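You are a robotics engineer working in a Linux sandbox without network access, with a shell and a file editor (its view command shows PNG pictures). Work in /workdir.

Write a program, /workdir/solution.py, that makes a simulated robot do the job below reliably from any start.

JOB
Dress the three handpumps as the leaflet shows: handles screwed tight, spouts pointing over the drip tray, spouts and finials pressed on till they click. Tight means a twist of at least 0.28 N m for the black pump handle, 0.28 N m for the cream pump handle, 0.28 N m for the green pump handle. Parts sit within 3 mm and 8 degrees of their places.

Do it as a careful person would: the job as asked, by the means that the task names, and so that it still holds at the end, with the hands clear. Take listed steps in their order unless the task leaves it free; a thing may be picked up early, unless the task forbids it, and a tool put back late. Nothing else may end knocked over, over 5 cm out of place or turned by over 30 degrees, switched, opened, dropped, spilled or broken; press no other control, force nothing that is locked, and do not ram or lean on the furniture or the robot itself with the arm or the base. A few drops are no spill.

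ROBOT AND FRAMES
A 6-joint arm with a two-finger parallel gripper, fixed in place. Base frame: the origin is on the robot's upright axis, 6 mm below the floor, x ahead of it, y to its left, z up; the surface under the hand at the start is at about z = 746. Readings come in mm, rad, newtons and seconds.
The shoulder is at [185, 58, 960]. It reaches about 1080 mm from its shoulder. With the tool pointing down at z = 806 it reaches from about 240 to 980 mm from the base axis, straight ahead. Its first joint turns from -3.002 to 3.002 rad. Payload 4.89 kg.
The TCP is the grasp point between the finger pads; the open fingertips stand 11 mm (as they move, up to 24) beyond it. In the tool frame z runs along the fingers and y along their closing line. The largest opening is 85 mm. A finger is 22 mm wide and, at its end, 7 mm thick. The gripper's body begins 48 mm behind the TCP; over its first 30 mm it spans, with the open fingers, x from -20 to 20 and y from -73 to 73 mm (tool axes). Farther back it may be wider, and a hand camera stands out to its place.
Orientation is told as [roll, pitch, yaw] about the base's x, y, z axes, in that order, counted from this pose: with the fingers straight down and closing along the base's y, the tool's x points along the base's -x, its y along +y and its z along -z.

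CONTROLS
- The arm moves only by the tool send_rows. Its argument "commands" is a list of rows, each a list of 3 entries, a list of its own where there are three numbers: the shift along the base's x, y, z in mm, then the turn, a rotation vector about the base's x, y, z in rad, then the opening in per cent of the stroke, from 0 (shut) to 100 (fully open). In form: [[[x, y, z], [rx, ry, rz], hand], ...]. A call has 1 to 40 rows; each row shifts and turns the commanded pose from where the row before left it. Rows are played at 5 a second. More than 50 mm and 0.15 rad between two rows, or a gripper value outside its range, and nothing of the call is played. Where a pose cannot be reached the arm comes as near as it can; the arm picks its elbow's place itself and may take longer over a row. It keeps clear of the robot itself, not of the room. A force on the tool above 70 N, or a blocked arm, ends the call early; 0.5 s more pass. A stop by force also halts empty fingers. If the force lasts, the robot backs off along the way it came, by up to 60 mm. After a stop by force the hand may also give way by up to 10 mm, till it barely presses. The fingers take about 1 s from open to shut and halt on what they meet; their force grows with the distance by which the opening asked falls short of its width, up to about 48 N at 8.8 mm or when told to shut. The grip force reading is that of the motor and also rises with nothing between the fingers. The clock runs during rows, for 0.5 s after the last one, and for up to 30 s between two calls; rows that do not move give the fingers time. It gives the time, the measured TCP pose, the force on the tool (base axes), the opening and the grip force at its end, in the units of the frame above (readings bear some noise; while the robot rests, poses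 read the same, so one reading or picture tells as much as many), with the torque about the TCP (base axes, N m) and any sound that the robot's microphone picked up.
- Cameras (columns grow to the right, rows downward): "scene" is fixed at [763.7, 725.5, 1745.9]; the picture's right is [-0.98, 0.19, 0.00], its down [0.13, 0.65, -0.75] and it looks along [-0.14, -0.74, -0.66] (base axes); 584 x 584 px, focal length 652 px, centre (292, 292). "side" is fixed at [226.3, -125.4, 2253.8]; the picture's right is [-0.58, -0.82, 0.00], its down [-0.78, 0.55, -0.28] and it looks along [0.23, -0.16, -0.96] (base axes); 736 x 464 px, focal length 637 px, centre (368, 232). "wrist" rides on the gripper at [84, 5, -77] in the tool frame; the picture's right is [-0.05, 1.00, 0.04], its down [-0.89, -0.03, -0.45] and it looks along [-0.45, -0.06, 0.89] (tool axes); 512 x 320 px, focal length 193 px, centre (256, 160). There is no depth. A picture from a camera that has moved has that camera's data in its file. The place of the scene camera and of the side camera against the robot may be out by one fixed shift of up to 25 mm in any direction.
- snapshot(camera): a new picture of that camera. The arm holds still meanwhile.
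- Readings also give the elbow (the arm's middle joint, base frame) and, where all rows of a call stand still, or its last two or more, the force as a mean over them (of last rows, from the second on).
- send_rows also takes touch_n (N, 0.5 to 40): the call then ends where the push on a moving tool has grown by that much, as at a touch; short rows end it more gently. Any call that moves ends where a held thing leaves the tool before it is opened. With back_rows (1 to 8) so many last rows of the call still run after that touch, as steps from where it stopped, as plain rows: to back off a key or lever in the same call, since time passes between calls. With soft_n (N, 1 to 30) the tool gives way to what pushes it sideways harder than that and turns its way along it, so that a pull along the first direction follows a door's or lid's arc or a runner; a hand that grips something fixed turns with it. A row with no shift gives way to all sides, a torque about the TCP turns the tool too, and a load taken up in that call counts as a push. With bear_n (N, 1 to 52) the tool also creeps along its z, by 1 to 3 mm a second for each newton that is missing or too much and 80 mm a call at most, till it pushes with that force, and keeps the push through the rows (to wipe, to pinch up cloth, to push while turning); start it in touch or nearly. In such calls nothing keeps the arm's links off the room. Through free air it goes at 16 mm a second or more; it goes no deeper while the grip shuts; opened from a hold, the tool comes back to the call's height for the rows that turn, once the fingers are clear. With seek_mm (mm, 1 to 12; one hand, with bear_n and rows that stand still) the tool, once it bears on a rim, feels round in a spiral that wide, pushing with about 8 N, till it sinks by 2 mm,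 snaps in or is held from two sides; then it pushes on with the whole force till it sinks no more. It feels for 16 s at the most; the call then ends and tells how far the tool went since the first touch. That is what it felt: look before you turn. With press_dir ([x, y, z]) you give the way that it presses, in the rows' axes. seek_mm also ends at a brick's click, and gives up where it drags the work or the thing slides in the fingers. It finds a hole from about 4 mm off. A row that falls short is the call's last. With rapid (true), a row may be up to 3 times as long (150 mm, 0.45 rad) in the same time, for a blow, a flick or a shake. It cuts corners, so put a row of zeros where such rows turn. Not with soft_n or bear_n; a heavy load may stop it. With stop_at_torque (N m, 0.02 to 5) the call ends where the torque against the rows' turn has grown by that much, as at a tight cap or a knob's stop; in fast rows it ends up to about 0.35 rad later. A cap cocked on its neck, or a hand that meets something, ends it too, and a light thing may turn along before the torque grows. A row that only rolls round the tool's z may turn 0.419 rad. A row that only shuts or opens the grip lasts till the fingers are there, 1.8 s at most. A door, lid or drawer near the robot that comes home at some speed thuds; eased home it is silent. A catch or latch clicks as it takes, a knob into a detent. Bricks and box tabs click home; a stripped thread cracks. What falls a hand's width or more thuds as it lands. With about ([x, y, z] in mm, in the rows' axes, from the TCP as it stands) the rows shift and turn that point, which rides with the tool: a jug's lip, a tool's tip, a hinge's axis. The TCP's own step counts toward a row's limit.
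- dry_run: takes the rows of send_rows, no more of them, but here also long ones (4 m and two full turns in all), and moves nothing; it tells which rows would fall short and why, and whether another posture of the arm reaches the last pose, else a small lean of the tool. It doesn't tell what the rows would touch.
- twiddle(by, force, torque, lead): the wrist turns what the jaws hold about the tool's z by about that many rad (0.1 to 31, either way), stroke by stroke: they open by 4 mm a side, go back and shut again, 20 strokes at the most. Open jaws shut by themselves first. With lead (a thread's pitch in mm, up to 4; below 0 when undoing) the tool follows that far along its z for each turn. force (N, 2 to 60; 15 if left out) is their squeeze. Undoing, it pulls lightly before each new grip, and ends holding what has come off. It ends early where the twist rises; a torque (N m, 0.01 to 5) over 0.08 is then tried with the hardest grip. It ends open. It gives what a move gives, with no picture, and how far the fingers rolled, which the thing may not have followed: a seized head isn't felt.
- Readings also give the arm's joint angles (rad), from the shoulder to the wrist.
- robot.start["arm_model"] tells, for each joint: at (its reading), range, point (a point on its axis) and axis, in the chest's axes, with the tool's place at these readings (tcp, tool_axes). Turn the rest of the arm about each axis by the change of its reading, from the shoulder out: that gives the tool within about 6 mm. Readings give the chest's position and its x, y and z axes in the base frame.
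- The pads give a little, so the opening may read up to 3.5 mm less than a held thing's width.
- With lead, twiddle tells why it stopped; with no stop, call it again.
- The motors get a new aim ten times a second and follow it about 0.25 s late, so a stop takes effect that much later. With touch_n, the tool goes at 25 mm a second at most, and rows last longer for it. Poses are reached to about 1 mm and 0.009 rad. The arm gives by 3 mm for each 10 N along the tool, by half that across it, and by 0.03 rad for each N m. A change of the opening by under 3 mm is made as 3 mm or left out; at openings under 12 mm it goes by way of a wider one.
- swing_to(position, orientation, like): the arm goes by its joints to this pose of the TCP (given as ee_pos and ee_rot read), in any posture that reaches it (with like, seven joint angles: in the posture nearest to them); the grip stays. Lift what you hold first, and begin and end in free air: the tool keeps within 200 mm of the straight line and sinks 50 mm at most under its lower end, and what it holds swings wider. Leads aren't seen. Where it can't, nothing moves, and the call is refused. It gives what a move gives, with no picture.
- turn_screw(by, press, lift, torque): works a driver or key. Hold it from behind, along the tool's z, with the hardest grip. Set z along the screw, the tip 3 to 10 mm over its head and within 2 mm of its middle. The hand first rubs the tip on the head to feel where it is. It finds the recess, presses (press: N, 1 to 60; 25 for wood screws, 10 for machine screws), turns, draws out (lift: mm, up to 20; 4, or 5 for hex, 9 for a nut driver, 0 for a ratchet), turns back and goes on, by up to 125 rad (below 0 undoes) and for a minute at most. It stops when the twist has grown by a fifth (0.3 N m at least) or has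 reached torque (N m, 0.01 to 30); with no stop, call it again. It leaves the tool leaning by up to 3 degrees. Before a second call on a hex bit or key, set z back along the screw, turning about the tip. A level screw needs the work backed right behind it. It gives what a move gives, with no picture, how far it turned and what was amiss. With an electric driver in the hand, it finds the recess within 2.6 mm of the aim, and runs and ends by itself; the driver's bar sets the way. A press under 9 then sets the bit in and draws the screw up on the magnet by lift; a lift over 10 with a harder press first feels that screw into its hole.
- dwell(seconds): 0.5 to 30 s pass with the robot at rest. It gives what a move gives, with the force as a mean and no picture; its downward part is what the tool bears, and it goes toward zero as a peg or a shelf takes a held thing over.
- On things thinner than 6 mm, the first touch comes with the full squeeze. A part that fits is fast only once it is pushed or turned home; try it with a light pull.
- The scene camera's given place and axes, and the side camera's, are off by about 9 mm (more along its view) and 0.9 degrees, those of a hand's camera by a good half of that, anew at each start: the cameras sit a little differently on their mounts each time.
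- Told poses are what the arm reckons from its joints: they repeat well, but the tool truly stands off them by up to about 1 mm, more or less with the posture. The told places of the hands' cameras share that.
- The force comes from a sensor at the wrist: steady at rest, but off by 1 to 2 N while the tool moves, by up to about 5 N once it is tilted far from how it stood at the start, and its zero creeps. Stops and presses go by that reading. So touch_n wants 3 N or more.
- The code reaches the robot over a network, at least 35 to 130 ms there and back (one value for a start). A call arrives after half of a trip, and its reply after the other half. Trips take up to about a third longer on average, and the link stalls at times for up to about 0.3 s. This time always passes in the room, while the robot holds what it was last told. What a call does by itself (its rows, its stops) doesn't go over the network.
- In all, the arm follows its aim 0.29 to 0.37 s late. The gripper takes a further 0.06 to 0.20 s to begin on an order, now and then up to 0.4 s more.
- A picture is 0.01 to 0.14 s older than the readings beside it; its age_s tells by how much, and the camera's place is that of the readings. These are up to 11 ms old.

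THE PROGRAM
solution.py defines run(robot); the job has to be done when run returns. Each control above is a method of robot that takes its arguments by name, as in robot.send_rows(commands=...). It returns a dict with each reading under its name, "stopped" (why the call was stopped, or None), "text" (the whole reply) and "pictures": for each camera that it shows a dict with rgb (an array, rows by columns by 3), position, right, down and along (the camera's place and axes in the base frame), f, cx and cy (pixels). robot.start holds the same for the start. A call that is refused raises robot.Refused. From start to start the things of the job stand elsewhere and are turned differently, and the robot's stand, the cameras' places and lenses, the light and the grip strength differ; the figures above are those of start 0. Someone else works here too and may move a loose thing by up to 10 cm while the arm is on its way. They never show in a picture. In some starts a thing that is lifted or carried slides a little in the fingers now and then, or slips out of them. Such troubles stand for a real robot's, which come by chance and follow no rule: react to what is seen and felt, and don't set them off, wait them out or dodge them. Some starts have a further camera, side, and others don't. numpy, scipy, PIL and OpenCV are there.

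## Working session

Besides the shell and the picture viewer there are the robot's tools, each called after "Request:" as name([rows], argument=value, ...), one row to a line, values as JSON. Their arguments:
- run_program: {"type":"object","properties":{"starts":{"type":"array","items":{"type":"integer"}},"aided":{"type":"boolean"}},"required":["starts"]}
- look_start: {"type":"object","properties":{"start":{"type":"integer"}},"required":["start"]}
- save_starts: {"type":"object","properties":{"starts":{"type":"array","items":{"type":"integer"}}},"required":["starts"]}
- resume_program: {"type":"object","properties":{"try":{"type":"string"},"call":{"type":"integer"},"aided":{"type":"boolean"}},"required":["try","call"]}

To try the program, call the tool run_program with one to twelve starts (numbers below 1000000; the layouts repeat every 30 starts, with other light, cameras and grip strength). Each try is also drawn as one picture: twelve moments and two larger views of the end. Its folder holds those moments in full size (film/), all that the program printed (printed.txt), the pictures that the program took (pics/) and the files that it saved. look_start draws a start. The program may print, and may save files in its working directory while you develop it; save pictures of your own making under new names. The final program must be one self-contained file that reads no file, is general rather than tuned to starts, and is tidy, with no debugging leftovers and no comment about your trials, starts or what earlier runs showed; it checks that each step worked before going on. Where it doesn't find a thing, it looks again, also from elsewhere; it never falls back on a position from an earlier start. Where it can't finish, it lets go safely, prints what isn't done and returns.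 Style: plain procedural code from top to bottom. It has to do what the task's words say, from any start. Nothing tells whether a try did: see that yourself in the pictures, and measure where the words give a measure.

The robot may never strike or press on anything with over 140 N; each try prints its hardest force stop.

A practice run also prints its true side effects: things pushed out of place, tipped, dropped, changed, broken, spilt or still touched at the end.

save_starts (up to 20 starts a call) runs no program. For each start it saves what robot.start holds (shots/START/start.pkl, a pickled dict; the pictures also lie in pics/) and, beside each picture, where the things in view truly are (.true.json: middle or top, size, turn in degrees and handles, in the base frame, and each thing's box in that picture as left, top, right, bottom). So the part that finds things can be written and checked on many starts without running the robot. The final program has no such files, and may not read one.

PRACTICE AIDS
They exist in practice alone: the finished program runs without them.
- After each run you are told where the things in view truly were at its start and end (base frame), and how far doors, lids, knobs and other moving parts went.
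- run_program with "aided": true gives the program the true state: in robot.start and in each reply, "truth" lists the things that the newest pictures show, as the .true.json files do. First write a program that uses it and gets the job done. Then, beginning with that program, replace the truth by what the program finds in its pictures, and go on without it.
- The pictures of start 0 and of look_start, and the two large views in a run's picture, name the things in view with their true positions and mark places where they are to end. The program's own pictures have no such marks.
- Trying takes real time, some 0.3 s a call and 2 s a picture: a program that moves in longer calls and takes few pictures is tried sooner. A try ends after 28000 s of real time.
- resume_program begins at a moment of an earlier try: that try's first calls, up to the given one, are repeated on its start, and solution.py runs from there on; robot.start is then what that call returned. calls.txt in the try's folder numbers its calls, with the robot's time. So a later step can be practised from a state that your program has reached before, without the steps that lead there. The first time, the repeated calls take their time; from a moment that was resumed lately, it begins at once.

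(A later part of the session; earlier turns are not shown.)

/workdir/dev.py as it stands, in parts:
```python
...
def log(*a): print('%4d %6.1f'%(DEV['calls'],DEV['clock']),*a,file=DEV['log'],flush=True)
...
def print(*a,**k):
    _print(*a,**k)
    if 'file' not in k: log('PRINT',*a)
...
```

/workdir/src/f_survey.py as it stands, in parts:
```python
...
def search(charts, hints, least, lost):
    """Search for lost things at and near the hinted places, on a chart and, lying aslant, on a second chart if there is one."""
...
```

View /workdir/runs/048_start123/film.png

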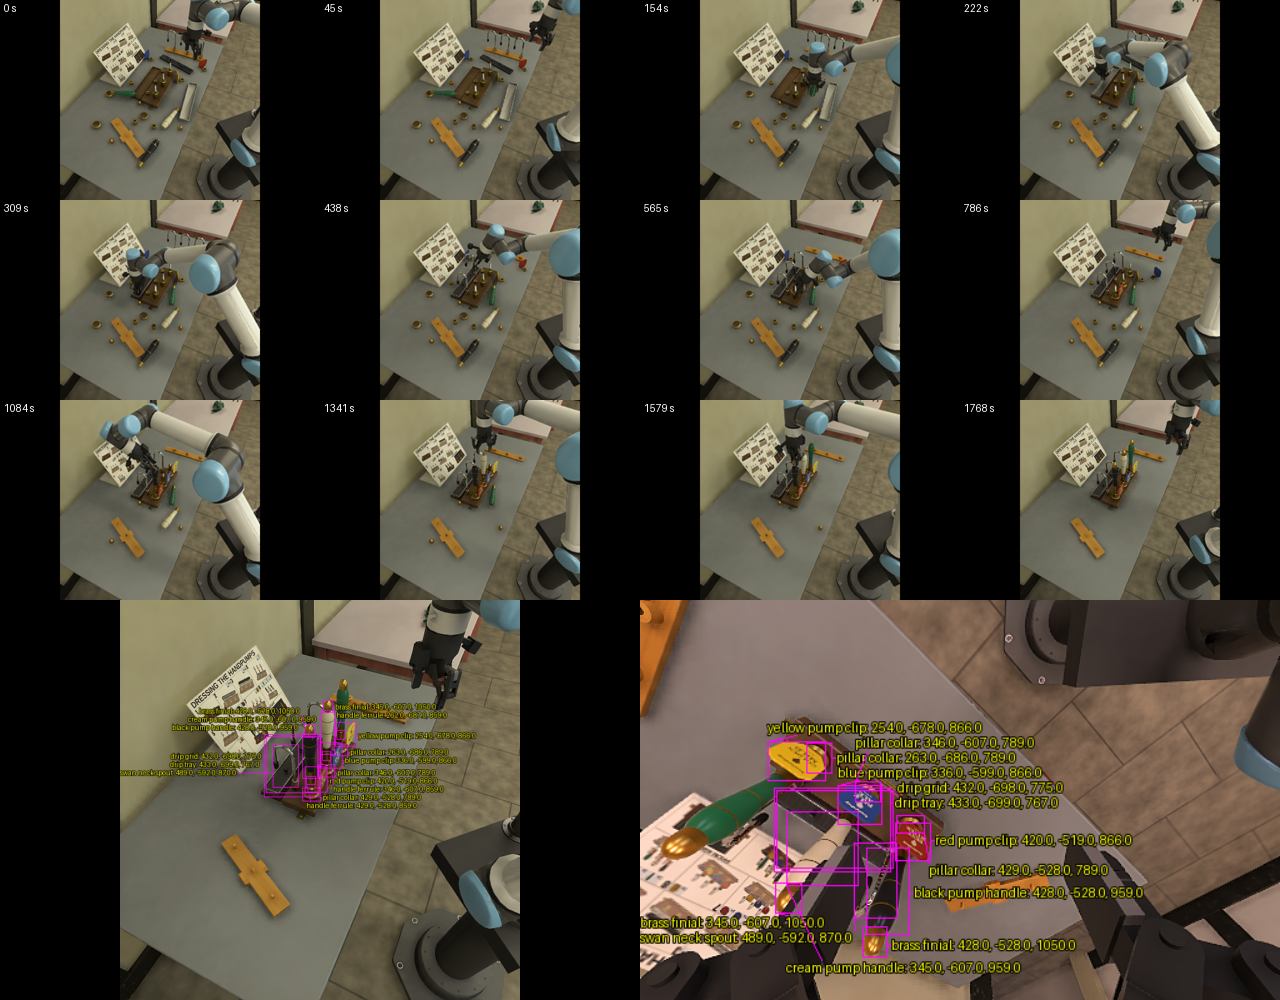

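```bash
cd /workdir && grep -n -B6 -A6 "limit" runs/048_start128/log.txt | cut -c1-260 | head -50; grep -n -B8 -A12 "met something" runs/048_start127/log.txt | cut -c1-260
```

```text
62-  78  218.8 inhand tray moved(tool) [-0. -0. -0.] [ 0. -0. -0.] edge 0.76 paint 0.76 TRUE-est(tool) [-0.4 -0.7 -0. ] tilt 1/0 yaw 0
63-  79  223.0     . (16, array([  0.5,  -0. , -70.9])) {'touch_n': 5} p [703.1, -405.0, 784.1] F [-0.5, 0.2, -1.8] T [-0.08, -0.11, 0.0] w 2.9    
64-  80  224.2     . (2, array([ 0.1,  0.6, -0.9])) {'touch_n': 6} p [702.7, -404.1, 782.9] F [-0.6, 0.6, -1.3] T [-0.11, -0.12, 0.03] w 2.9    
65-  81  225.3     . (2, array([ 0.5, -0.3,  0.3])) {'touch_n': 6} p [703.2, -404.4, 782.8] F [-0.6, 0.3, -1.6] T [-0.08, -0.1, 0.0] w 2.9    
66-  82  225.3 inhand tray moved(tool) [-0. -0. -0.] [0. 0. 0.] edge 0.81 paint 0.70 TRUE-est(tool) [ 0.  -0.5 -0.1] tilt 0/0 yaw 0
67-  83  226.7     . (2, array([0., 0., 0.])) {'touch_n': 5} p [703.3, -404.4, 782.9] F [-0.9, 0.5, -1.5] T [-0.1, -0.14, -0.01] w 2.9    
68:  84  228.2     . (10, array([  0. ,   0. , -22.3])) {'touch_n': 4} p [703.3, -404.5, 776.5] F [-0.7, 1.1, -1.6] T [-0.18, -0.11, 0.0] w 2.9 stopped in row 5: the force on the tool passed its limit at 70 N (the readi   
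69-  85  232.5     . (5, array([0., 0., 0.])) {'bear_n': 8, 'seek_mm': 3, 'press_dir': [0, 0, -1]} p [701.7, -403.4, 769.5] F [-0.5, 0.1, 0.3] T [-0.04, -0.12, -0.02] w 2.9 stopped in row 5: it sank and bears again, or is held from two sides; the c   
70-  86  233.6     . (5, array([ 0. ,  0. , -8.9])) {'touch_n': 4} p [701.7, -403.5, 769.5] F [-0.5, 0.3, 0.0] T [-0.09, -0.11, 0.0] w 2.9 stopped in row 3: the force on the tool changed by as much as was asked; th   
71-  87  234.8     . (2, array([ 1.5, -0.9,  0.7])) {'touch_n': 6} p [703.5, -404.0, 769.6] F [-0.2, 0.5, -1.8] T [-0.05, -0.02, 0.0] w 2.9    
72-  88  235.9     . (2, array([0., 0., 1.]))  p [703.5, -404.0, 771.1] F [0.0, 0.9, -2.1] T [-0.09, 0.01, 0.0] w 2.9    
73-  89  237.4     . (7, array([5.3, 6. , 0. ])) {'touch_n': 7} p [703.5, -404.0, 770.5] F [-0.9, 0.4, -2.0] T [-0.08, -0.04, -0.02] w 2.9 stopped in row 5: the force on the tool changed by as much as was asked; th   
74-  90  238.6     . (2, array([0. , 0. , 0.1]))  p [703.5, -404.0, 770.9] F [-0.3, 0.9, -2.5] T [-0.07, -0.04, 0.0] w 2.9    
38-  53  171.9     . (25, array([ 11. , -54.9, 139.2]))  p [686.6, -185.1, 999.9] F [0.6, -0.7, 0.5] T [0.06, 0.09, 0.02] w 85.3    
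39-  55  176.3     . (18, array([ 1.4, 75.9,  5.1]))  p [688.5, -109.2, 1004.9] F [0.2, -0.4, 0.7] T [0.06, 0.02, 0.01] w 85.3    
40-  57  180.7     . (18, array([-25.4,  34.6,  -5.1]))  p [663.3, -75.0, 999.9] F [0.1, -0.7, 0.1] T [0.12, 0.01, -0.01] w 85.3    
41-  58  180.7 REVIEW []
42-  58  180.7 PLAN tray seat c0 0/0 hold (0, -28, 14) open 20/18 r 458 cpu 7
43-  59  193.9     . (19, array([-260.4, -229.4, -138.1]))  p [402.5, -303.9, 861.8] F [0.4, -0.2, 0.5] T [0.04, 0.07, 0.0] w 19.5    
44-  60  193.9 check tray moved(tool) [0.1 0.1 0. ] [0. 0. 0.] edge 0.71 paint 0.89 TRUE-est(tool) [-0.8 -0.1 -0.6] tilt 0/0 yaw -180
45-  61  198.3     . (19, array([  0.3,  -0.6, -81.3])) {'touch_n': 6} p [403.0, -305.8, 792.4] F [0.1, -0.1, 0.5] T [0.02, 0.01, 0.0] w 19.5 stopped in row 18: the force on the tool changed by as much as was asked; t   
46:  61  198.3 PRINT Trouble: the hand met something on its way down to the tray.
47-  62  199.4     . (2, array([0., 0., 0.]))  p [403.1, -305.9, 792.7] F [0.3, -0.3, 0.5] T [0.04, 0.04, 0.01] w 19.5    
48-  63  201.2     . (6, array([ 0.,  0., 45.]))  p [402.3, -305.0, 837.6] F [0.3, -0.4, 0.1] T [0.06, 0.04, 0.01] w 19.5    
49-  64  202.1     . (1, array([ 0. ,  0. , 24.4]))  p [402.2, -304.6, 861.8] F [0.2, -0.6, 0.1] T [0.09, 0.03, -0.01] w 19.5    
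50-  65  210.2     . (32, array([-43.7, -42.5, 136.2]))  p [358.8, -347.9, 998.2] F [1.0, -0.6, 0.5] T [0.06, 0.15, 0.03] w 85.3    
51-  67  214.6     . (18, array([40.7, 64.4,  5.1]))  p [399.8, -283.4, 1003.7] F [0.0, -0.6, 0.0] T [0.1, -0.02, 0.02] w 85.3    
52-  69  219.0     . (18, array([-4. , 42.3, -5.7]))  p [395.6, -240.7, 997.6] F [0.1, -0.1, 0.1] T [0.04, 0.0, -0.02] w 85.3    
53-  70  219.0 REVIEW [('tray', [407.0, -279.0, 758.0], 0.57)]
54-  70  219.0 PLAN tray seat c1 0/0 hold (0, -28, 14) open 20/18 r 471 cpu 0
55-  71  228.1     . (27, array([  36.9,  -47.6, -135.8]))  p [432.3, -289.7, 862.1] F [0.6, 0.1, 0.2] T [-0.01, 0.08, 0.0] w 20.0    
56-  72  228.1 check tray moved(tool) [ 0.2 -1.1  0. ] [-0.   0.   0.5] edge 0.65 paint 0.92 TRUE-est(tool) [-0.6  0.1 -0.6] tilt 0/0 yaw 180
57-  73  232.8     . (19, array([ -0.9,   1.8, -81.6])) {'touch_n': 6} p [431.7, -287.5, 780.1] F [0.4, -0.6, 0.7] T [0.09, 0.05, 0.02] w 20.0    
58-  74  232.8 check tray moved(tool) [-0.1 -0.3  0. ] [0.  0.  0.2] edge 0.73 paint 0.92 TRUE-est(tool) [-0.5  0.5 -0.6] tilt 0/0 yaw 180
```

```bash
cd /workdir && grep -H "passed its limit" runs/0[34]*/log.txt | cut -c1-230
```

```text
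runs/035_start46/log.txt: 441 1056.8     . (5, array([0., 0., 0.])) {'bear_n': 8, 'seek_mm': 3, 'press_dir': [0, 0, -1]} p [574.6, -342.3, 987.2] F [0.3, -1.5, 0.3] T [-0.3, -0.36, -0.19] w 35.9 stopped in row 5: the force on the 
runs/035_start46/log.txt: 505 1228.5     . (5, array([0., 0., 0.])) {'bear_n': 8, 'seek_mm': 3, 'press_dir': [0, 0, -1]} p [499.2, -390.4, 978.0] F [-2.4, -0.3, -2.2] T [0.09, -0.33, 0.4] w 34.9 stopped in row 5: the force on the 
runs/037_start58/log.txt: 137  323.5     . (2, array([0., 0., 0.]))  p [609.8, -420.8, 786.1] F [-3.8, 4.3, 4.5] T [0.15, 0.25, 0.21] w 3.1 stopped in row 1: the force on the tool passed its limit at 74 N (the readi   
runs/047_start118/log.txt:  79  222.6     . (5, array([0., 0., 0.])) {'bear_n': 8, 'seek_mm': 3, 'press_dir': [0, 0, -1]} p [651.2, -455.3, 786.8] F [1.2, -0.1, 0.6] T [0.06, 0.06, -0.01] w 2.8 stopped in row 5: the force on the t
runs/048_start123/log.txt: 665 1525.9     . (8, array([ 0.,  0., 30.]))  p [365.7, -274.4, 803.4] F [-0.3, 1.3, 6.9] T [-0.15, -0.01, 0.01] w 0.0 stopped in row 7: the force on the tool passed its limit at 70 N (the readi   
runs/048_start128/log.txt:  84  228.2     . (10, array([  0. ,   0. , -22.3])) {'touch_n': 4} p [703.3, -404.5, 776.5] F [-0.7, 1.1, -1.6] T [-0.18, -0.11, 0.0] w 2.9 stopped in row 5: the force on the tool passed its limit at 70 
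```

```bash
cd /workdir && cat > t62.py <<'E'
import glob,re,ast,numpy as np
for f in sorted(glob.glob('runs/0[2-4]*/log.txt')):
    if int(f[5:8])<29: continue
    L=open(f).read().splitlines()
    for i,l in enumerate(L):
        if 'slipped out' in l:
            nm=re.search('the (.*) slipped',l)[1]
            p=np.array(ast.literal_eval(re.search(r' p (\[.*?\])',L[i-1])[1]))
            j=max(k for k in range(i) if ' check ' in L[k]) if any(' check ' in x for x in L[:i]) else None
            q=np.array(ast.literal_eval(re.search(r' p (\[.*?\])',L[j+1])[1])) if j else p
            r=next((x for x in L[i:] if 'REVIEW' in x),None)
            d=''
            if r:
                rv=ast.literal_eval(r.split('REVIEW')[1])
                d=[(n[:4],None if m is None else int(np.hypot(*(np.array(m)-p)[:2]))) for n,m,s in rv]
            print(f[5:-8],nm,'up',int(p[2]-q[2]),'away',int(np.hypot(*(p-q)[:2])),d)
E
python3 t62.py
```

```text
029_start30 red clip up 90 away 204 [('red ', 33)]
029_start30 black handle up 30 away 1 [('blac', 12)]
029_start39 black handle up 171 away 54 [('blac', 150)]
029_start71 collar up 145 away 173 [('coll', 69)]
030_start34 ferrule up 124 away 0 [('ferr', 51)]
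030_start37 spout up 75 away 130 [('spou', 79), ('blue', 116)]
030_start37 green handle up 120 away 0 [('fini', 108), ('gree', 87)]
030_start37 green handle up 91 away 0 [('fini', 92), ('gree', 21)]
030_start37 finial up 29 away 1 [('fini', 8)]
030_start54 tray up 30 away 1 [('tray', 17)]
030_start54 collar up 92 away 177 [('coll', 84)]
034_start47 spout up 0 away 0 
034_start47 spout up 0 away 0 
034_start47 spout up 0 away 0 
035_start31 collar up 30 away 0 [('coll', 9)]
035_start31 ferrule up 108 away 1 [('ferr', 28)]
035_start55 tray up 106 away 0 [('tray', 5)]
036_start31 ferrule up 29 away 0 [('ferr', 19)]
036_start31 cream handle up 29 away 0 [('crea', 36)]
036_start31 green handle up 96 away 0 [('gree', 49)]
037_start56 black handle up 168 away 19 [('blac', 26), ('crea', 249)]
038_start75 grid up 95 away 259 [('grid', 125)]
038_start75 finial up 149 away 95 [('fini', 189)]
038_start75 finial up 90 away 0 [('fini', 50)]
040_start77 tray up 91 away 0 [('tray', 3)]
040_start77 collar up 30 away 0 [('coll', 11)]
040_start77 cream handle up 90 away 1 [('crea', 43)]
040_start77 green handle up 90 away 1 [('gree', 80)]
040_start77 green handle up 179 away 19 [('gree', 29)]
040_start86 collar up 30 away 0 [('coll', 7), ('ferr', None)]
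041_start86 cream handle up 31 away 0 [('crea', 37)]
041_start88 tray up 29 away 0 [('tray', 25)]
041_start88 yellow clip up 90 away 0 [('yell', 5)]
041_start89 grid up 89 away 0 [('grid', 49)]
042_start91 black handle up 30 away 0 [('blac', 29)]Traceback (most recent call last):
  File "/workdir/t62.py", line 8, in <module>
    p=np.array(ast.literal_eval(re.search(r' p (\[.*?\])',L[i-1])[1]))
                                ~~~~~~~~~~~~~~~~~~~~~~~~~~~~~~~~~^^^
TypeError: 'NoneType' object is not subscriptable
```

```bash
cd /workdir && cat src/a_shapes.py src/b_fit.py
```

```text
"""Dress the three handpumps as the leaflet shows.

Every thing is a set of convex solids whose outline is fitted to the hand camera's pictures.
Grips and paths are chosen against these models. Lengths are in mm, poses are 4 x 4 matrices.
"""
import functools
import itertools

import cv2
import numpy as np
from scipy.spatial import ConvexHull, cKDTree
from scipy.spatial.transform import Rotation

X, Y, Z = np.eye(3)
DEG = np.pi / 180
PUMPS = (-110, 0, 110)
PEGS = (-95, 0, 95)


# ---------------------------------------------------------------- poses

def unit(v):
    return v / (np.linalg.norm(v, axis=-1, keepdims=True) + 1e-12)


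def turn(rotvec):
    return Rotation.from_rotvec(rotvec).as_matrix()


def turn_between(a, b):
    """The rotation vector that takes pose a to pose b."""
    return Rotation.from_matrix(b[:3, :3] @ a[:3, :3].T).as_rotvec()


def pose(at=(0, 0, 0), rot=np.eye(3)):
    out = np.eye(4)
    out[:3, :3], out[:3, 3] = rot, at
    return out


def inverse(p):
    return pose(-p[:3, 3] @ p[:3, :3], p[:3, :3].T)


def carry(p, points):
    return np.asarray(points, float) @ p[:3, :3].T + p[:3, 3]


def shifted(p, by):
    return pose(p[:3, 3] + by, p[:3, :3])


def turned(p, rotvec, about):
    rot = turn(rotvec)
    return pose(about - rot @ about, rot) @ p


def rolled(p, angle):
    return p @ pose(rot=turn(Z * angle))


def at_height(p, height):
    return shifted(p, Z * (height - p[2, 3]))


def distance(a, b):
    return np.linalg.norm(a[:3, 3] - b[:3, 3])


def heading(v):
    return np.arctan2(v[1], v[0])


def wrap(angle):
    return (angle + np.pi) % (2 * np.pi) - np.pi


# ---------------------------------------------------------------- shapes

def box(colour, xs, ys, zs):
    return colour, np.array(list(itertools.product(xs, ys, zs)), float), True


def lathe(colour, profile, x=0, y=0, creased=True):
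    """A round solid from (radius, height) pairs."""
    a = np.arange(24) * np.pi / 12
    return colour, np.vstack([np.c_[x + r * np.cos(a), y + r * np.sin(a), z + 0 * a] for r, z in profile]), creased


def tube(colour, radius, path):
    """Solids along a path in the y-z plane, given as (y, z, bend) points."""
    a = np.arange(12) * np.pi / 6
    rings = [np.c_[np.cos(a), np.sin(a) * np.cos(b), -np.sin(a) * np.sin(b)] * radius + [0, y, z] for y, z, b in path]
    return [(colour, np.vstack(pair), False) for pair in zip(rings, rings[1:])]


def walls(colour, x, y, thick, zs, y0=0):
    return ([box(colour, (-x, x), (y0 + k * y, y0 + k * (y - thick)), zs) for k in (-1, 1)]
            + [box(colour, (k * x, k * (x - thick)), (y0 - y, y0 + y), zs) for k in (-1, 1)])


def solids_of(kind, colour):
    """The solids of a thing at its nominal size, standing on z = 0."""
    if kind == "plinth":
        out = [box("varnish", (-167.7, 167.7), (-38.3, 75.3), (0.7, 27)), box("varnish", (-156, 156), (85, 156.5), (0, 4))]
        out += walls("varnish", 156.7, 36, 5.5, (0, 14), 120.8)
        for x in PUMPS:
            out += [lathe("brass", [(17.8, 28), (17.9, 71.5), (16, 73.3)], x), box("steel", (x - 6.5, x + 6.5), (-6.5, 6.5), (72.5, 89)),
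                    lathe("steel", [(4.9, 89), (4.9, 133)], x), lathe("brass", [(11.8, 28), (12, 48)], x, 55),
                    lathe("hole", [(5, 47.9), (5, 48.1)], x, 55)]
        for k in (-1, 1):
            out += [box("brass", (k * 167, k * 191), (-11.7, 11.7), (0, 3)), lathe("steel", [(5, 3), (4.5, 6.5)], k * 180.5)]
        return out
    if kind == "spout rack":
        return [box("wood", (-136.5, 187.5), (-25, 25), (0, 12))] + [lathe("wood", [(13, 12), (13, 32)], x) for x in PUMPS]
    if kind == "peg board":
        return ([box("wood", (-135, 135), (-25, 25), (0, 12)), box("wood", (-20, 20), (-35.5, 35.5), (0, 12))]
                + [lathe("wood", [(4.2, 12), (4, 30)], x) for x in PEGS])
    if kind == "leaflet":
        sheet = [(x, y + d, z) for x in (-233.5, 233.5) for y, z in ((0, 0), (166, 289)) for d in (0, 2)]
        stand = [(x, y, z) for x in (-228, 228) for y, z in ((3, 0), (166, 0), (166, 284))]
        return [("paper", np.array(sheet, float), True), ("paper", np.array(stand, float), False)]
    if kind == "tray":
        return [box("steel", (-149, 149), (-28, 28), (0, 2))] + walls("steel", 150.4, 29.4, 3.2, (0, 21.7))
    if kind == "grid":
        return [box("black", (-144, 144), (-24, 24), (0, 15))] + [lathe("black", [(5.5, 15), (6.5, 29.5)], x) for x in (-55, 55)]
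    if kind == "spout":
        arch = [(31 - 31 * np.cos(b), 132 + 31 * np.sin(b), b) for b in np.linspace(0, np.pi, 11)]
        nut = np.array([(10.4 * np.sin(a), 10.4 * np.cos(a), z) for a in np.arange(6) * np.pi / 3 for z in (17, 36.3)])
        return (tube("steel", 4.7, [(0, 36.3, 0)] + arch + [(62, 87.5, np.pi)])
                + [lathe("steel", [(4.5, 0), (4.5, 17)]), ("steel", nut, True), lathe("black", [(5.5, 66), (7.3, 70), (7.3, 87.5)], 0, 62)])
    if kind == "collar":
        return [lathe("brass", [(27, 0), (27, 9)]), lathe("brass", [(27, 9), (22.5, 16)]), lathe("hole", [(18.7, 15.9), (18.7, 16.1)])]
    if kind == "ferrule":
        return [lathe("brass", [(12.8, 0), (12.8, 27.7)]), lathe("hole", [(5.4, 27.8), (5.4, 28)]), lathe("hole", [(5.4, -0.3), (5.4, -0.1)])]
    if kind == "finial":
        return [lathe("brass", [(12.3, 0), (12.3, 12), (11.6, 17), (9.5, 22.5), (6, 27), (2, 29)])]
    if kind == "clip":
        edge = [(16, 0), (33, 20), (33, 62), (20, 74)]
        plate = np.array([(k * x, y, z) for x, z in edge for k in (-1, 1) for y in (-37.3, -33.7)], float)
        return [(colour, plate, True), box("brass", (-12.7, 12.7), (-12.7, 12.7), (0, 16)),
                box("hole", (-7.2, 7.2), (-7.2, 7.2), (15.9, 16.1)), box("brass", (-8, 8), (-34, -12.7), (0, 3.5))]
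    return [lathe("brass", [(12.8, 0), (12.8, 22)]), lathe(colour, [(12, 22), (12.6, 50)], creased=False),
            lathe(colour, [(12.6, 50), (15.2, 78)], creased=False), lathe("brass", [(15.5, 78), (15.7, 80)]),
            lathe(colour, [(15.4, 80), (17.9, 106), (19, 126), (17, 139), (11.5, 153.5)]), lathe("brass", [(19.2, 124), (19.2, 126)]),
            lathe("brass", [(4.3, 153.5), (4.3, 164.5)]), lathe("hole", [(5.3, -0.1), (5.3, 0.1)])]


def edge_samples(corners, hull, creased, step):
    """Rows of (point, direction, the normals of both faces, is a crease) along a solid's edges."""
    face, k = np.nonzero(hull.neighbors > np.arange(len(hull.neighbors))[:, None])
    n1, n2 = hull.equations[face, :3], hull.equations[hull.neighbors[face, k], :3]
    a, b = corners[hull.simplices[face, (k + 1) % 3]], corners[hull.simplices[face, (k + 2) % 3]]
    flat, length = (n1 * n2).sum(1), np.linalg.norm(b - a, axis=1)
    count = np.maximum(1, np.round(length / step)).astype(int) * ((flat < 0.9999) & (length > 0.6) & (creased | (flat > 0.7)))
    i = np.repeat(np.arange(len(count)), count)
    t = (np.arange(len(i)) - (np.cumsum(count) - count)[i] + 0.5) / count[i]
    return np.c_[a[i] + (b - a)[i] * t[:, None], (b - a)[i] / count[i, None], n1[i], n2[i], flat[i] < 0.7]


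def skin_samples(corners, hull, step):
    """Points on a solid's surface, about a step apart."""
    points = []
    for a, b, c in corners[hull.simplices]:
        n = int(max(np.linalg.norm(b - a), np.linalg.norm(c - a), np.linalg.norm(c - b)) / step * 1.5) + 1
        u, v = np.nonzero(np.add.outer(np.arange(n + 1), np.arange(n + 1)) <= n)
        points.append(a + np.outer(u / n, b - a) + np.outer(v / n, c - a))
    points = np.vstack([corners] + points)
    return points[np.unique(np.floor(points / step).astype(int) @ [1, 1000, 1000000], return_index=True)[1]]


def make_shape(kind, colour):
    solids = solids_of(kind, colour)
    hulls = [ConvexHull(corners) for _, corners, _ in solids]
    corners = np.vstack([s[1] for s in solids])
    centre = (corners.min(0) + corners.max(0)) / 2
    radius = np.linalg.norm(corners - centre, axis=1).max()
    planes = [np.unique(h.equations.round(5), axis=0) for h in hulls]
    edges = [edge_samples(s[1], h, s[2], 2 + radius / 60) for s, h in zip(solids, hulls)]
    skin = [skin_samples(s[1], h, 2.5 + radius / 80) for s, h in zip(solids, hulls)]
    for i, k in itertools.combinations(range(len(solids)), 2):
        skin[i] = skin[i][(skin[i] @ planes[k][:, :3].T + planes[k][:, 3]).max(1) > 0.15]
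    return dict(corners=corners, middle=centre, radius=radius, edges=np.vstack(edges), skin=np.vstack(skin),
                paint=np.repeat([s[0] for s in solids], [len(points) for points in skin]),
                inner=np.vstack([points + 2 * unit(s[1].mean(0) - points) for s, points in zip(solids, skin)]),
                planes=np.vstack(planes).astype(np.float32), first=np.cumsum([0] + [len(p) for p in planes[:-1]]))


# ---------------------------------------------------------------- fitting outlines to pictures

WORLD = dict(table=0.0, size=1.0, things=[], shapes={}, failed=[], ghosts=[], sweeps=0, mount=np.eye(4), grey=np.ones(3))

# The logarithms of red over green, of green over blue and of the brightness; then how widely each of them varies.
PAINTS = dict(brass=(0.25, 0.85, 4.5, 0.14, 0.4, 0.9), wood=(0.42, 0.6, 4.8, 0.13, 0.25, 0.5),
              varnish=(0.37, 0.3, 4.2, 0.18, 0.45, 0.45), steel=(0, 0, 5.0, 0.08, 0.1, 0.7), paper=(0, 0, 5.45, 0.08, 0.1, 0.2),
              black=(0, 0, 3.8, 0.1, 0.12, 0.55), cream=(0.02, 0.1, 5.3, 0.06, 0.08, 0.3), green=(-0.7, 0.45, 4.2, 0.35, 0.3, 0.7),
              red=(1.0, 0, 4.2, 0.35, 0.3, 0.7), blue=(-0.4, -0.6, 4.2, 0.3, 0.3, 0.7), yellow=(0.15, 1.1, 4.7, 0.15, 0.4, 0.6))


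def make_thing(kind, colour=None, at=None):
    if (kind, colour) not in WORLD["shapes"]:
        WORLD["shapes"][kind, colour] = make_shape(kind, colour)
    return dict(kind=kind, colour=colour, shape=WORLD["shapes"][kind, colour], pose=at, views=[],
                score=1.0, felt=False, clicked=False, presses=0, doubts=0)


def name(thing):
    return " ".join(filter(None, (thing["colour"], thing["kind"])))


def size(thing):
    """All things but the leaflet are larger or smaller by one common factor."""
    return thing.get("size", WORLD["size"])


def spot(thing, points):
    """Points of a thing's nominal shape in the base frame."""
    return carry(thing["pose"], np.asarray(points) * size(thing))


def middle(thing):
    return spot(thing, thing["shape"]["middle"])


def skin(thing):
    return spot(thing, thing["shape"]["skin"])


def neighbours(thing):
    return [t for t in WORLD["things"] if t is not thing and t["pose"] is not None]


def depth_in(thing, points):
    """How deep the points lie in a thing; below zero outside it."""
    shape = thing["shape"]
    local = carry(inverse(thing["pose"]), points) / size(thing)
    return -np.maximum.reduceat(shape["planes"][:, :3] @ local.T + shape["planes"][:, 3:], shape["first"]).min(0)


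def camera(view):
    return view["told"] @ WORLD["mount"]


def project(view, points):
    """Pixels and depths of points."""
    local = carry(inverse(camera(view)), points)
    return local[..., :2] * (view["f"] / np.maximum(local[..., 2:], 1.0)) + view["centre"], local[..., 2]


def sample(image, pixels):
    """Values of an image at a grid of pixels; zero outside."""
    return cv2.remap(image, np.clip(pixels, -9, 9999).astype(np.float32), None, cv2.INTER_LINEAR)


def gradients(rgb):
    """Slopes of brightness and of two hues, relative to the light there."""
    mixed = rgb @ np.array([[0.3, 0.9, -0.55], [0.55, 0, 1.1], [0.15, -0.9, -0.55]], np.float32)
    mixed = cv2.GaussianBlur(mixed, (0, 0), 0.6)
    light = 8 * (cv2.blur(mixed[..., 0], (19, 19))[..., None] + 30)
    return cv2.Sobel(mixed, -1, 1, 0) / light, cv2.Sobel(mixed, -1, 0, 1) / light


def make_view(picture):
    axes = Rotation.from_matrix(np.stack([picture["right"], picture["down"], picture["along"]], 1)).as_matrix()
    data = np.asarray(picture["rgb"], np.uint8).tobytes()
    return dict(data=data, rgb=np.ndarray(np.shape(picture["rgb"]), np.uint8, data), told=pose(picture["position"], axes),
                f=picture["f"], centre=np.array([picture["cx"], picture["cy"]]) - 0.5)


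def likeness(rgb, paint):
    """How well colours suit a paint, from 0 to 1."""
    if paint == "hole":
        return 1 - likeness(rgb, "brass")
    tones = np.log(rgb / WORLD["grey"] + 8) @ np.array([[1, 0, 1 / 3], [-1, 1, 1 / 3], [0, -1, 1 / 3]])
    off = (((tones - PAINTS[paint][:3]) / PAINTS[paint][3:]) ** 2).sum(-1)
    return (1 / (1 + (off / 4) ** 3)).astype(np.float32)


def hidden_by(thing, eye, points):
    """Which points the thing hides from the eye."""
    back, shape = inverse(thing["pose"]), thing["shape"]
    eye, points = carry(back, eye) / size(thing), carry(back, points) / size(thing)
    normals = shape["planes"][:, :3]
    rate = normals @ (points - eye).T.astype(np.float32) + np.float32(1e-6)
    t = -(normals @ eye + shape["planes"][:, 3] + 0.3).astype(np.float32)[:, None] / rate
    enter = np.maximum.reduceat(np.where(rate < 0, t, 0), shape["first"])
    leave = np.minimum.reduceat(np.where(rate > 0, t, 1), shape["first"])
    return (np.maximum(enter, 0) < np.minimum(leave, 1)).any(0)


def in_sight(view, points, things):
    """Indices of the points that a picture shows, with these things in the way."""
    eye = camera(view)[:3, 3]
    pixels, depth = project(view, points)
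    index = np.flatnonzero((sample(view["free"], pixels[None])[0] > 0) & (depth > 10))
    rays = unit(points - eye)
    for thing in things:
        to = middle(thing) - eye
        near = index[to @ to - (rays[index] @ to) ** 2 < (thing["shape"]["radius"] * size(thing)) ** 2]
        if len(near):
            index = np.setdiff1d(index, near[hidden_by(thing, eye, points[near])], assume_unique=True)
    return index


def contour(thing, eye):
    """Indices of the edge samples that bound the thing, or are creases, as seen from the eye."""
    edges = thing["shape"]["edges"]
    sight = carry(inverse(thing["pose"]), eye) / size(thing) - edges[:, :3]
    a, b = (sight * edges[:, 6:9]).sum(1) > 0, (sight * edges[:, 9:12]).sum(1) > 0
    return np.flatnonzero((a != b) | (a & b & (edges[:, 12] > 0)))


def outline(thing, view, others):
    """Indices of the thing's edge samples that a picture should show."""
    index = contour(thing, camera(view)[:3, 3])
    return index[in_sight(view, spot(thing, thing["shape"]["edges"][index, :3]), [thing] + others)]


@functools.lru_cache(maxsize=20)
def picture_slopes(data, shape, plain):
    """The gradients of a picture, whose brass may first be painted over with one plain tone."""
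    rgb = np.ndarray(shape, np.uint8, data)
    if plain:
        rgb = rgb + 0.8 * likeness(rgb, "brass")[..., None] * (WORLD["grey"] * (135, 95, 30) - rgb)
    return gradients(np.float32(rgb))


def slopes_for(thing, view):
    """From afar a finial's gleam outshines its outline, so there the brass is taken as plain."""
    return picture_slopes(view["data"], view["rgb"].shape, thing["kind"] == "finial" and bool(project(view, middle(thing))[1] > 230))


def edge_offsets(thing, view, index, reach):
    """For outline samples: the points, how their pixels move with them, the way to the nearest edge, its clarity, their weight.

    Close to the camera a millimetre counts as one pixel, as the shapes are no truer than that.
    """
    edges = thing["shape"]["edges"][index]
    points = spot(thing, edges[:, :3])
    pixels, depth = project(view, points)
    zoom = np.clip(view["f"] / depth, 1, 3)[:, None]
    along = project(view, spot(thing, edges[:, :3] + edges[:, 3:6]))[0] - pixels
    normal = unit(along)[:, ::-1] * [1, -1]
    steps = np.arange(-int(2 * reach) - 2, int(2 * reach) + 3) / 2
    gx, gy = (sample(image, pixels[:, None] + steps[:, None] * (normal * zoom)[:, None]) for image in slopes_for(thing, view))
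    nx, ny = normal[:, 0, None, None].astype(np.float32), normal[:, 1, None, None].astype(np.float32)
    across = np.linalg.norm(gx * nx + gy * ny, axis=2)
    clear = np.maximum(across - np.linalg.norm(gx * ny - gy * nx, axis=2), 0)
    peak = (across[:, 1:-1] >= across[:, :-2]) & (across[:, 1:-1] > across[:, 2:])
    merit = peak * np.sqrt(clear[:, 1:-1]) * np.exp(-(steps[1:-1] / reach) ** 2)
    rows, best = np.arange(len(index)), merit.argmax(1) + 1
    low, top, high = across[rows, best - 1], across[rows, best], across[rows, best + 1]
    offset = steps[best] + np.clip(0.25 * (high - low) / np.maximum(2 * top - low - high, 1e-6), -0.3, 0.3)
    clarity = clear[rows, best] ** 2 * peak[rows, best - 1]
    slant = -(normal * (pixels - view["centre"])).sum(1)
    slope = (np.c_[normal * view["f"], slant] / depth[:, None] / zoom) @ camera(view)[:3, :3].T
    return points, slope, offset, clarity / (clarity + 0.04 ** 2), np.minimum(np.linalg.norm(along / zoom ** 2, axis=1), 3)


def robust_step(jacobian, offset, weight, scale, sigma, so_far):
    """A least-squares step that discounts outliers and stays within about sigma of where the fit began."""
    step = np.zeros(len(sigma))
    for _ in range(4):
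        w = weight / (1 + ((offset - jacobian @ step) / scale) ** 2)
        step = np.linalg.solve(jacobian.T @ (jacobian * w[:, None]) + np.diag(sigma ** -2),
                               jacobian.T @ (w * offset) - so_far / sigma ** 2)
    return step


def fit(thing, views, slack, reaches=(5, 4, 3, 2, 1.5), frame=None):
    """Move a thing till its outline lies on the pictures' edges. Slack is (mm, mm, mm, deg, deg, deg) in the frame's axes."""
    frame = pose(middle(thing)) if frame is None else frame
    axes, centre, begin = frame[:3, :3], frame[:3, 3], thing["pose"]
    sigma, moved = np.maximum(slack, 1e-3) * [1, 1, 1, DEG, DEG, DEG], np.zeros(6)
    for n, reach in enumerate(reaches):
        if n % 3 == 0:
            shown = [(view, outline(thing, view, neighbours(thing))) for view in views]
        found = [edge_offsets(thing, view, index, reach) for view, index in shown if len(index) > 4]
        if not found:
            return
        points, slope, offset, clarity, length = (np.concatenate(a) for a in zip(*found))
        jacobian = np.c_[slope @ axes, np.cross(points - centre - axes @ moved[:3], slope) @ axes]
        moved += robust_step(jacobian, offset, clarity * length / reach, reach / 3, sigma, moved)
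        thing["pose"] = shifted(turned(begin, axes @ moved[3:], centre), axes @ moved[:3])


def calibrate(things, views, reaches):
    """Fit the camera's seat on the hand, the table's height, the common size and the places of standing things together."""
    sigma = np.array([4, 4, 10, 0.008, 0.008, 0.008, 10, 0.05] + [10, 10, 0.1] * len(things))
    for reach in reaches:
        rows = []
        for (k, thing), view in itertools.product(enumerate(things), views):
            index, eye = outline(thing, view, neighbours(thing)), camera(view)
            if len(index) > 4:
                points, slope, offset, clarity, length = edge_offsets(thing, view, index, reach)
                arm, own = points - thing["pose"][:3, 3], np.zeros((len(index), 3 * len(things)))
                own[:, 3 * k:3 * k + 3] = np.c_[slope[:, :2], np.cross(arm, slope)[:, 2]]
                rows.append(np.c_[offset, clarity * length / reach, -slope @ eye[:3, :3], np.cross(slope, points - eye[:3, 3]) @ eye[:3, :3],
                                  slope[:, 2], (slope * arm).sum(1), own])
        rows = np.vstack(rows)
        so_far = np.r_[WORLD["mount"][:3, 3], turn_between(pose(), WORLD["mount"]), np.zeros(len(sigma) - 6)]
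        step = robust_step(rows[:, 2:], rows[:, 0], rows[:, 1] / 50, reach / 3, sigma, so_far)
        WORLD.update(mount=WORLD["mount"] @ pose(step[:3], turn(step[3:6])), table=WORLD["table"] + step[6], size=WORLD["size"] * (1 + step[7]))
        for thing, (dx, dy, spin) in zip(things, step[8:].reshape(-1, 3)):
            thing["pose"] = shifted(turned(thing["pose"], Z * spin, thing["pose"][:3, 3]), [dx, dy, step[6]])


def thinned(rows, count):
    """An even choice of at most so many rows."""
    return rows[np.unique((np.arange(count) * 0.618034 % 1 * len(rows)).astype(int))] if len(rows) > count else rows


def edge_match(thing, views, reach=2, unseen=0.0, among=None):
    """The share of the thing's outline, or of a choice among it, that lies on an edge; it tends to unseen where little is in sight."""
    good = total = 0.0
    for view in views:
        index = outline(thing, view, neighbours(thing))
        index = index if among is None else index[among[index]]
        if len(index) > 4:
            _, _, offset, clarity, length = edge_offsets(thing, view, index, reach)
            good += (length * clarity * np.exp(-(offset / (0.6 * reach)) ** 2)).sum()
            total += length.sum()
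    return (good + 25 * unseen) / (total + 25)


def paint_match(thing, views, unseen=0.0, without=""):
    """The share of the thing's surface that has the right colour; one paint may be left out."""
    shape, good, total = thing["shape"], 0.0, 0
    chosen = thinned(np.flatnonzero(shape["paint"] != without), 200)
    for view in views:
        index = chosen[in_sight(view, spot(thing, shape["skin"][chosen]), [thing] + neighbours(thing))]
        for paint in set(shape["paint"][index]):
            points = spot(thing, shape["inner"][index[shape["paint"][index] == paint]])
            good += likeness(sample(view["rgb"], project(view, points)[0][None]), paint).sum()
        total += len(index)
    return (good + 5 * unseen) / (total + 5)


def bore_match(thing, views):
    """Ferrules and finials have much the same outline, but only a ferrule is dark in the middle of its top."""
    points, shades = spot(thing, np.vstack([28 * Z, lathe(None, [(8.5, 21)])[1][::3]])), []
    for view in views:
        facing = unit(camera(view)[:3, 3] - points[0]) @ thing["pose"][:3, 2]
        if facing > 0.65 and len(in_sight(view, points, neighbours(thing))) == len(points):
            light = sample(view["rgb"], project(view, points)[0][None])[0].sum(1) + 1
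            shades.append(light[0] / np.median(light[1:]))
    return np.interp(np.median(shades or [0.55]), (0.37, 0.55, 0.82), (1, 1, 0.5) if thing["kind"] == "ferrule" else (0.5, 1, 1))


def ends_match(thing, views):
    """A tray or a grid that is shifted along its length looks much the same, but for its ends."""
    edges = thing["shape"]["edges"]
    across, half = np.abs(unit(edges[:, 3:6])[:, 0]) < 0.5, edges[:, 0].max()
    shown = min(edge_match(thing, views, 3, 0.5, across & (side * edges[:, 0] > half - 8)) for side in (-1, 1))
    return np.interp(shown, (0.12, 0.32), (0.65, 1))


def detail_match(thing, views):
    """A factor of up to 1 for the small features that tell a true place from a likely false one."""
    tests = dict(ferrule=bore_match, finial=bore_match, tray=ends_match, grid=ends_match)
    return tests[thing["kind"]](thing, views) if thing["kind"] in tests else 1


def match(thing, views, reach=2):
    return edge_match(thing, views, reach) * np.sqrt(paint_match(thing, views)) * detail_match(thing, views)


def support(thing, views):
    """How well pictures bear out a place that the thing is believed to have. What they do not show does not speak against it."""
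    return edge_match(thing, views, 3, 0.6) * (0.6 + 0.4 * paint_match(thing, views, 0.6)) * detail_match(thing, views)
```

```bash
cd /workdir && cat src/c_find.py
```

```text
# ---------------------------------------------------------------- finding things

CELL = 3.0


def first(entry):
    return entry[0]


def make_chart(views, low, high):
    """A grid over a part of the table, on which the pictures are laid at one height after another."""
    return dict(views=views, low=np.array(low, float), shape=tuple(((np.array(high) - low) / CELL).astype(int)), layers={}, images={})


def laid_flat(chart, view, image, height):
    back = inverse(camera(view))
    lens = np.array([[view["f"], 0, view["centre"][0]], [0, view["f"], view["centre"][1]], [0, 0, 1]])
    warp = lens @ np.c_[back[:3, :2] * CELL, carry(back, [*chart["low"], height])]
    return cv2.warpPerspective(image, warp, chart["shape"], flags=cv2.INTER_LINEAR | cv2.WARP_INVERSE_MAP)


def layer(chart, height, paint):
    """What the pictures agree on at a height: a paint's likeness or, with no paint, the edges' doubled direction."""
    if (height, paint) not in chart["layers"]:
        total, weights = 0, np.float32(0.1)
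        for k, view in enumerate(chart["views"]):
            eye = camera(view)
            if (k, paint) not in chart["images"]:
                image = likeness(view["rgb"], paint) if paint else np.float32(view["rgb"])
                chart["images"][k, paint] = cv2.GaussianBlur(image, (0, 0), 0.3 * CELL * view["f"] / (eye[2, 3] - WORLD["table"]))
            if k not in chart["images"]:
                rays = np.dstack([(np.indices(view["free"].shape)[::-1].transpose(1, 2, 0) - view["centre"]) / view["f"], 1 + 0 * view["free"]])
                chart["images"][k] = view["free"] * np.maximum(-unit(rays) @ eye[2, :3], 0).astype(np.float32) ** 4
            flat, weight = (laid_flat(chart, view, chart["images"][key], height) for key in ((k, paint), k))
            if not paint:
                gx, gy = gradients(flat)
                flat = np.stack([gx * gx - gy * gy, 2 * gx * gy]) @ np.ones(3, np.float32)
                flat /= np.hypot(*flat) + 0.06 ** 2
            total, weights = total + flat * weight, weights + weight
        chart["layers"][height, paint] = total / weights
    return chart["layers"][height, paint]


def resting(thing, tilt, lift=0):
    """The thing's pose when it rests with this tilt (a rotation vector in degrees), with its middle over the origin."""
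    rot = turn(np.array(tilt) * DEG)
    centre, low = rot @ thing["shape"]["middle"], (thing["shape"]["corners"] @ rot[2]).min()
    return pose(Z * (WORLD["table"] + lift) - np.r_[centre[:2], low] * size(thing), rot)


def candidates(chart, thing, rest, spins, count):
    """The places and turns at which a resting thing suits the chart best, as (merit, pose)."""
    model, shape, above = dict(thing, pose=rest), thing["shape"], np.array([20, 10, 9000])
    edges, low = shape["edges"][contour(model, above)], skin(model)[:, 2].min()
    edges = edges[~hidden_by(model, above, spot(model, edges[:, :3])) & (np.abs(unit(edges[:, 3:6]) @ rest[2, :3]) < 0.4)]
    edges = thinned(edges[spot(model, edges[:, :3])[:, 2] < low + 90], 70)
    index = thinned(np.flatnonzero((skin(model)[:, 2] < low + 60) & ~hidden_by(model, above, skin(model))), 40)
    points = spot(model, np.vstack([edges[:, :3], shape["inner"][index]]))
    heights = 6 * np.round(points[:, 2] / 6)
    layers = [layer(chart, h, paint) for h, paint in zip(heights, [None] * len(edges) + list(shape["paint"][index]))]
    columns, rows = chart["shape"]
    best, best_spin = np.zeros((2, rows, columns), np.float32)
    for spin in spins:
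        steps = np.round(points @ turn(Z * spin).T / CELL).astype(int)
        doubled = 2 * (heading(rest[:3, :3] @ edges[:, 3:6].T) + spin)
        sums = np.zeros((2, rows * columns), np.float32)
        for k, shift in enumerate(np.clip(steps[:, 1] * columns + steps[:, 0], 1 - rows * columns, rows * columns - 1)):
            target, source = (slice(max(s, 0), rows * columns + min(s, 0)) for s in (-shift, shift))
            if k < len(edges):
                sums[0, target] -= np.float32([np.cos(doubled[k]), np.sin(doubled[k])]) @ layers[k].reshape(2, -1)[:, source]
            else:
                sums[1, target] += layers[k].ravel()[source]
        merit = (sums[0] * sums[1] / max(len(edges) * len(index), 1)).reshape(rows, columns)
        best_spin[merit > best] = spin
        best = np.maximum(best, merit)
    found = []
    for _ in range(count):
        row, column = np.unravel_index(best.argmax(), best.shape)
        found.append((best[row, column], pose([*(chart["low"] + CELL * np.array([column, row])), 0], turn(Z * best_spin[row, column])) @ rest))
        cv2.circle(best, (int(column), int(row)), 5, 0, -1)
    return found


def best_views(views, at, count):
    """The pictures that show a place most closely."""
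    around = at + np.array(list(itertools.product((-20, 0, 20), repeat=3)))
    worth = [len(in_sight(view, around, [])) / np.linalg.norm(camera(view)[:3, 3] - at) ** 2 for view in views]
    return [views[k] for k in np.argsort(worth)[::-1][:count] if worth[k] > 0]


def chart_round(views, at, reach):
    return make_chart(views, at[:2] - reach, at[:2] + reach)


def whole_chart(views):
    eyes = np.array([camera(view)[:2, 3] for view in views])
    return make_chart(views, eyes.min(0) - 420, eyes.max(0) + 420)


def find_plinth(plinth, out, back):
    """Find the plinth, the table's height and the common size in two rows of pictures taken with the hand facing opposite ways."""
    rest, views = resting(plinth, (0, 0, 0)), out + back
    rough = candidates(whole_chart(out), plinth, rest, np.arange(0, 360, 3) * DEG, 1)[0][1]
    at, spins = rough[:3, 3], heading(rough[:3, 0]) + np.arange(-5, 6) * DEG
    chart, tried = chart_round(out, at, 270), []
    for table, scale in itertools.product(WORLD["table"] + np.arange(-24, 25, 6), np.arange(0.88, 1.13, 0.02)):
        WORLD.update(table=table, size=scale)
        tried.append((*candidates(chart, plinth, resting(plinth, (0, 0, 0)), spins, 1)[0], table, scale))
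    _, going, WORLD["table"], WORLD["size"] = max(tried, key=first)
    coming = candidates(chart_round(back, at, 270), plinth, resting(plinth, (0, 0, 0)), spins, 1)[0][1]
    error = np.clip((coming - going)[:3, 3] / 2, -15, 15)
    WORLD["mount"] = pose(error @ camera(best_views(out, at, 1)[0])[:3, :3])
    plinth["pose"] = shifted(going, error)
    calibrate([plinth], views, (6, 5, 5, 4, 4, 3, 3, 5, 4, 3, 2, 2, 1.5))


def take_best(thing, guesses, views):
    thing.update(max(guesses, key=lambda guess: edge_match(guess, views)))


def find_leaflet(leaflet, plinth, views):
    """The leaflet stands behind the plinth: find its foot, then one side, then the other."""
    chart, spins = chart_round(views, spot(plinth, (0, 380, 0)), 400), heading(plinth["pose"][:3, 0]) + np.arange(-25, 26) * DEG
    leaflet["size"] = 0.9
    foot = candidates(chart, leaflet, resting(leaflet, (0, 0, 0)), spins, 1)[0][1]
    guess = dict(leaflet, pose=foot)
    views = [view for view in views if len(outline(guess, view, [])) > 10]
    fit(guess, views, (0, 5, 0, 0, 0, 2), frame=foot)
    take_best(guess, [dict(guess, pose=guess["pose"] @ pose(X * d)) for d in range(-150, 151, 3)], views)
    settle(guess, views)
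    half = leaflet["shape"]["corners"][:, 0].max()
    take_best(leaflet, [dict(guess, size=0.9 + d, pose=guess["pose"] @ pose(X * side * half * d))
                        for side in (-1, 1) for d in np.arange(-0.15, 0.15, 0.005)], views)


def standing_spout(spout, foot, views):
    """How a spout is turned that stands in a hole at this place, as (merit, pose)."""
    near = best_views(views, foot + Z * 80, 5)
    guesses = [dict(spout, pose=pose(foot, turn(Z * spin))) for spin in np.arange(0, 360, 6) * DEG]
    guesses = sorted(guesses, key=lambda guess: -edge_match(guess, near, 4))[:6]
    for guess in guesses:
        fit(guess, near, (1, 1, 1, 3, 3, 6), frame=pose(foot + Z * 9))
    return max(((edge_match(guess, near), guess["pose"]) for guess in guesses), key=first)


def cups(rack):
    return spot(rack, [(x, 0, 14) for x in PUMPS])


def spout_holes(plinth, rack):
    return [*spot(plinth, [(x, 55, 31) for x in PUMPS])] + ([] if rack["pose"] is None else [*cups(rack)])


def find_spouts(spouts, rack, views):
    """The spouts stand in the rack's cups: see which way round the rack stands, and how each spout is turned."""
    options = []
    for at in (rack["pose"], turned(rack["pose"], Z * np.pi, middle(rack))):
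        rack["pose"] = at
        settle(rack, best_views(views, middle(rack), 5))
        found = [standing_spout(spouts[0], foot, views) for foot in cups(rack)]
        options.append((sum(map(first, found)), rack["pose"], found))
    _, rack["pose"], found = max(options, key=first)
    for spout, (merit, at) in zip(spouts, found):
        spout.update(pose=at if merit > 0.35 else None, score=merit)


def overlaps(thing):
    """Whether the thing would lie inside another one."""
    points = spot(thing, thinned(thing["shape"]["inner"], 150))
    near = [t for t in neighbours(thing) if np.linalg.norm(middle(t) - middle(thing)) < t["shape"]["radius"] + thing["shape"]["radius"]]
    return any((depth_in(t, points) > 0).mean() > 0.12 for t in near)


def upright(thing):
    return thing["pose"][2, 2] > 0.97


def settle(thing, views, reaches=(4, 3, 2, 2, 1.5)):
    """Fit a thing at rest: one that stands on the table can only slide and turn."""
    spin = 0 if thing["kind"] in ROUND else 5
    standing = abs(thing["pose"][2, 2]) > 0.9999 and abs(spot(thing, thing["shape"]["corners"])[:, 2].min() - WORLD["table"]) < 0.5
    fit(thing, views, (5, 5, 0, 0, 0, spin) if standing else (5, 5, 5, 4, 4, spin), reaches, pose(middle(thing), thing["pose"][:3, :3]))
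    sunk = WORLD["table"] - 1.5 - spot(thing, thing["shape"]["corners"])[:, 2].min()
    thing.update(pose=shifted(thing["pose"], Z * max(sunk, 0)), views=views)


# The tilts in which things can rest; the first one is the usual one.
TILTS = dict(handle=[(87, 0, 0), (0, 0, 0)], ferrule=[(0, 0, 0), (90, 0, 0)], finial=[(0, 0, 0), (93, 0, 0)],
             collar=[(0, 0, 0), (90, 0, 0), (180, 0, 0)], clip=[(0, 0, 0), (90, 0, 0), (-129, 0, 0)], spout=[(0, 90, 0), (0, -90, 0)])
ROUND = ("collar", "ferrule", "finial", "handle")


def rests_of(thing, disorder):
    """How a thing may rest, on the table or on other things: as usual (0), also on other faces (1), or aslant (2)."""
    tilts = TILTS.get(thing["kind"], [(0, 0, 0)])
    if disorder == 0:
        return [resting(thing, tilts[0], lift) for lift in ((0, 12) if thing["kind"] == "handle" else (0,))]
    if disorder == 2:
        counts = {a: 1 if thing["kind"] in ROUND else round(14 * np.sin(a * DEG)) for a in range(20, 170 if thing["kind"] in TILTS else 30, 20)}
        tilts = [a * turn(Z * 2 * np.pi * k / count) @ X for a, count in counts.items() for k in range(count)]
    rests = [resting(thing, tilt, lift) for tilt in tilts for lift in ((0, 12, 26) if disorder == 1 else (2, 18))]
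    return [rest for rest in rests if middle(dict(thing, pose=rest))[2] < WORLD["table"] + 90]


def exposure(thing):
    """The share of a thing that no other thing hides in the three of its pictures that show it best."""
    points = thinned(skin(thing), 100)
    return np.mean(sorted(len(in_sight(view, points, neighbours(thing))) for view in thing["views"])[-3:] or 0) / len(points)


def offers(things, chart, disorder):
    """The free places that a chart offers for those of the things that are missing."""
    things, guesses = [thing for thing in things if thing["pose"] is None], []
    for thing in {id(t["shape"]): t for t in things}.values():
        for k, rest in enumerate(rests_of(thing, disorder)):
            step = 7 if thing["kind"] in ROUND and abs(rest[2, 2]) > 0.99 else min(6 / thing["shape"]["radius"], 0.3)
            places = candidates(chart, thing, rest, np.arange(0, 2 * np.pi, step), 60)
            free = (guess for guess in (dict(thing, pose=at) for merit, at in places if merit > 0.02) if not overlaps(guess))
            for guess in itertools.islice(free, len(things) + (4, 4, 1)[disorder]):
                if disorder == 2:
                    settle(guess, best_views(chart["views"], middle(guess), 4), (8, 7, 6, 5))
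                guesses.append(dict(guess, prior=0.85 if k and disorder or disorder == 2 else 1))
    return guesses


def could_rest(thing):
    """Whether a round thing lies on the table in one of its usual tilts, or else touches another thing."""
    tilt, points = np.arccos(np.clip(thing["pose"][2, 2], -1, 1)) / DEG, skin(thing)
    if abs((tilt + 45) % 90 - 45) < 18 and points[:, 2].min() < WORLD["table"] + 4:
        return True
    others = [skin(other) for other in neighbours(thing)]
    return cKDTree(points).query(np.vstack(others), distance_upper_bound=7)[0].min() < 7


def credit(guess):
    """How far a guessed place is to be believed. Places that were hinted at have a prior above 1.

    Any other place counts less if it is mostly hidden, or if it looked much the same when the thing still lay elsewhere.
    All count less where a faint find came to nothing; so does a clip whose ring, which tells which way it faces, is not seen.
    """
    worth = match(guess, guess["views"])
    if guess["kind"] in ROUND and not could_rest(guess):
        worth *= 0.8
    if guess["kind"] == "clip":
        worth *= min(0.5 + paint_match(guess, guess["views"], without=guess["colour"]), 1)
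    if guess["prior"] <= 1:
        firsts = [np.linalg.norm(middle(t) - middle(guess)) for t in WORLD["first finds"] if t["shape"] is guess["shape"]]
        if len(firsts) == sum(t["shape"] is guess["shape"] for t in WORLD["things"]) and min(firsts) > 25:
            worth -= 0.6 * max(match(guess, best_views(WORLD["first views"], middle(guess), 5)) - 0.12, 0)
        worth *= min(0.3 + exposure(guess), 1)
    ghosts = sum(np.linalg.norm((middle(guess) - at) * [1, 1, 2]) < 20 for at in WORLD["ghosts"])
    return worth * guess["prior"] * 0.8 ** min(ghosts, 3)


def assign(things, guesses, views, least):
    """Give each missing thing the best of the guessed places."""
    guesses = [dict(guess) for guess in guesses if any(t["pose"] is None and t["shape"] is guess["shape"] for t in things)]
    for guess in guesses:
        settle(guess, best_views(views, middle(guess), 6))
        guess["score"] = credit(guess)
    for guess in sorted(guesses, key=lambda guess: -guess["score"]):
        wanting = [t for t in things if t["pose"] is None and t["shape"] is guess["shape"]]
        if wanting and guess["score"] > least and not overlaps(guess):
            wanting[0].update(pose=guess["pose"], views=guess["views"], score=guess["score"])
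```

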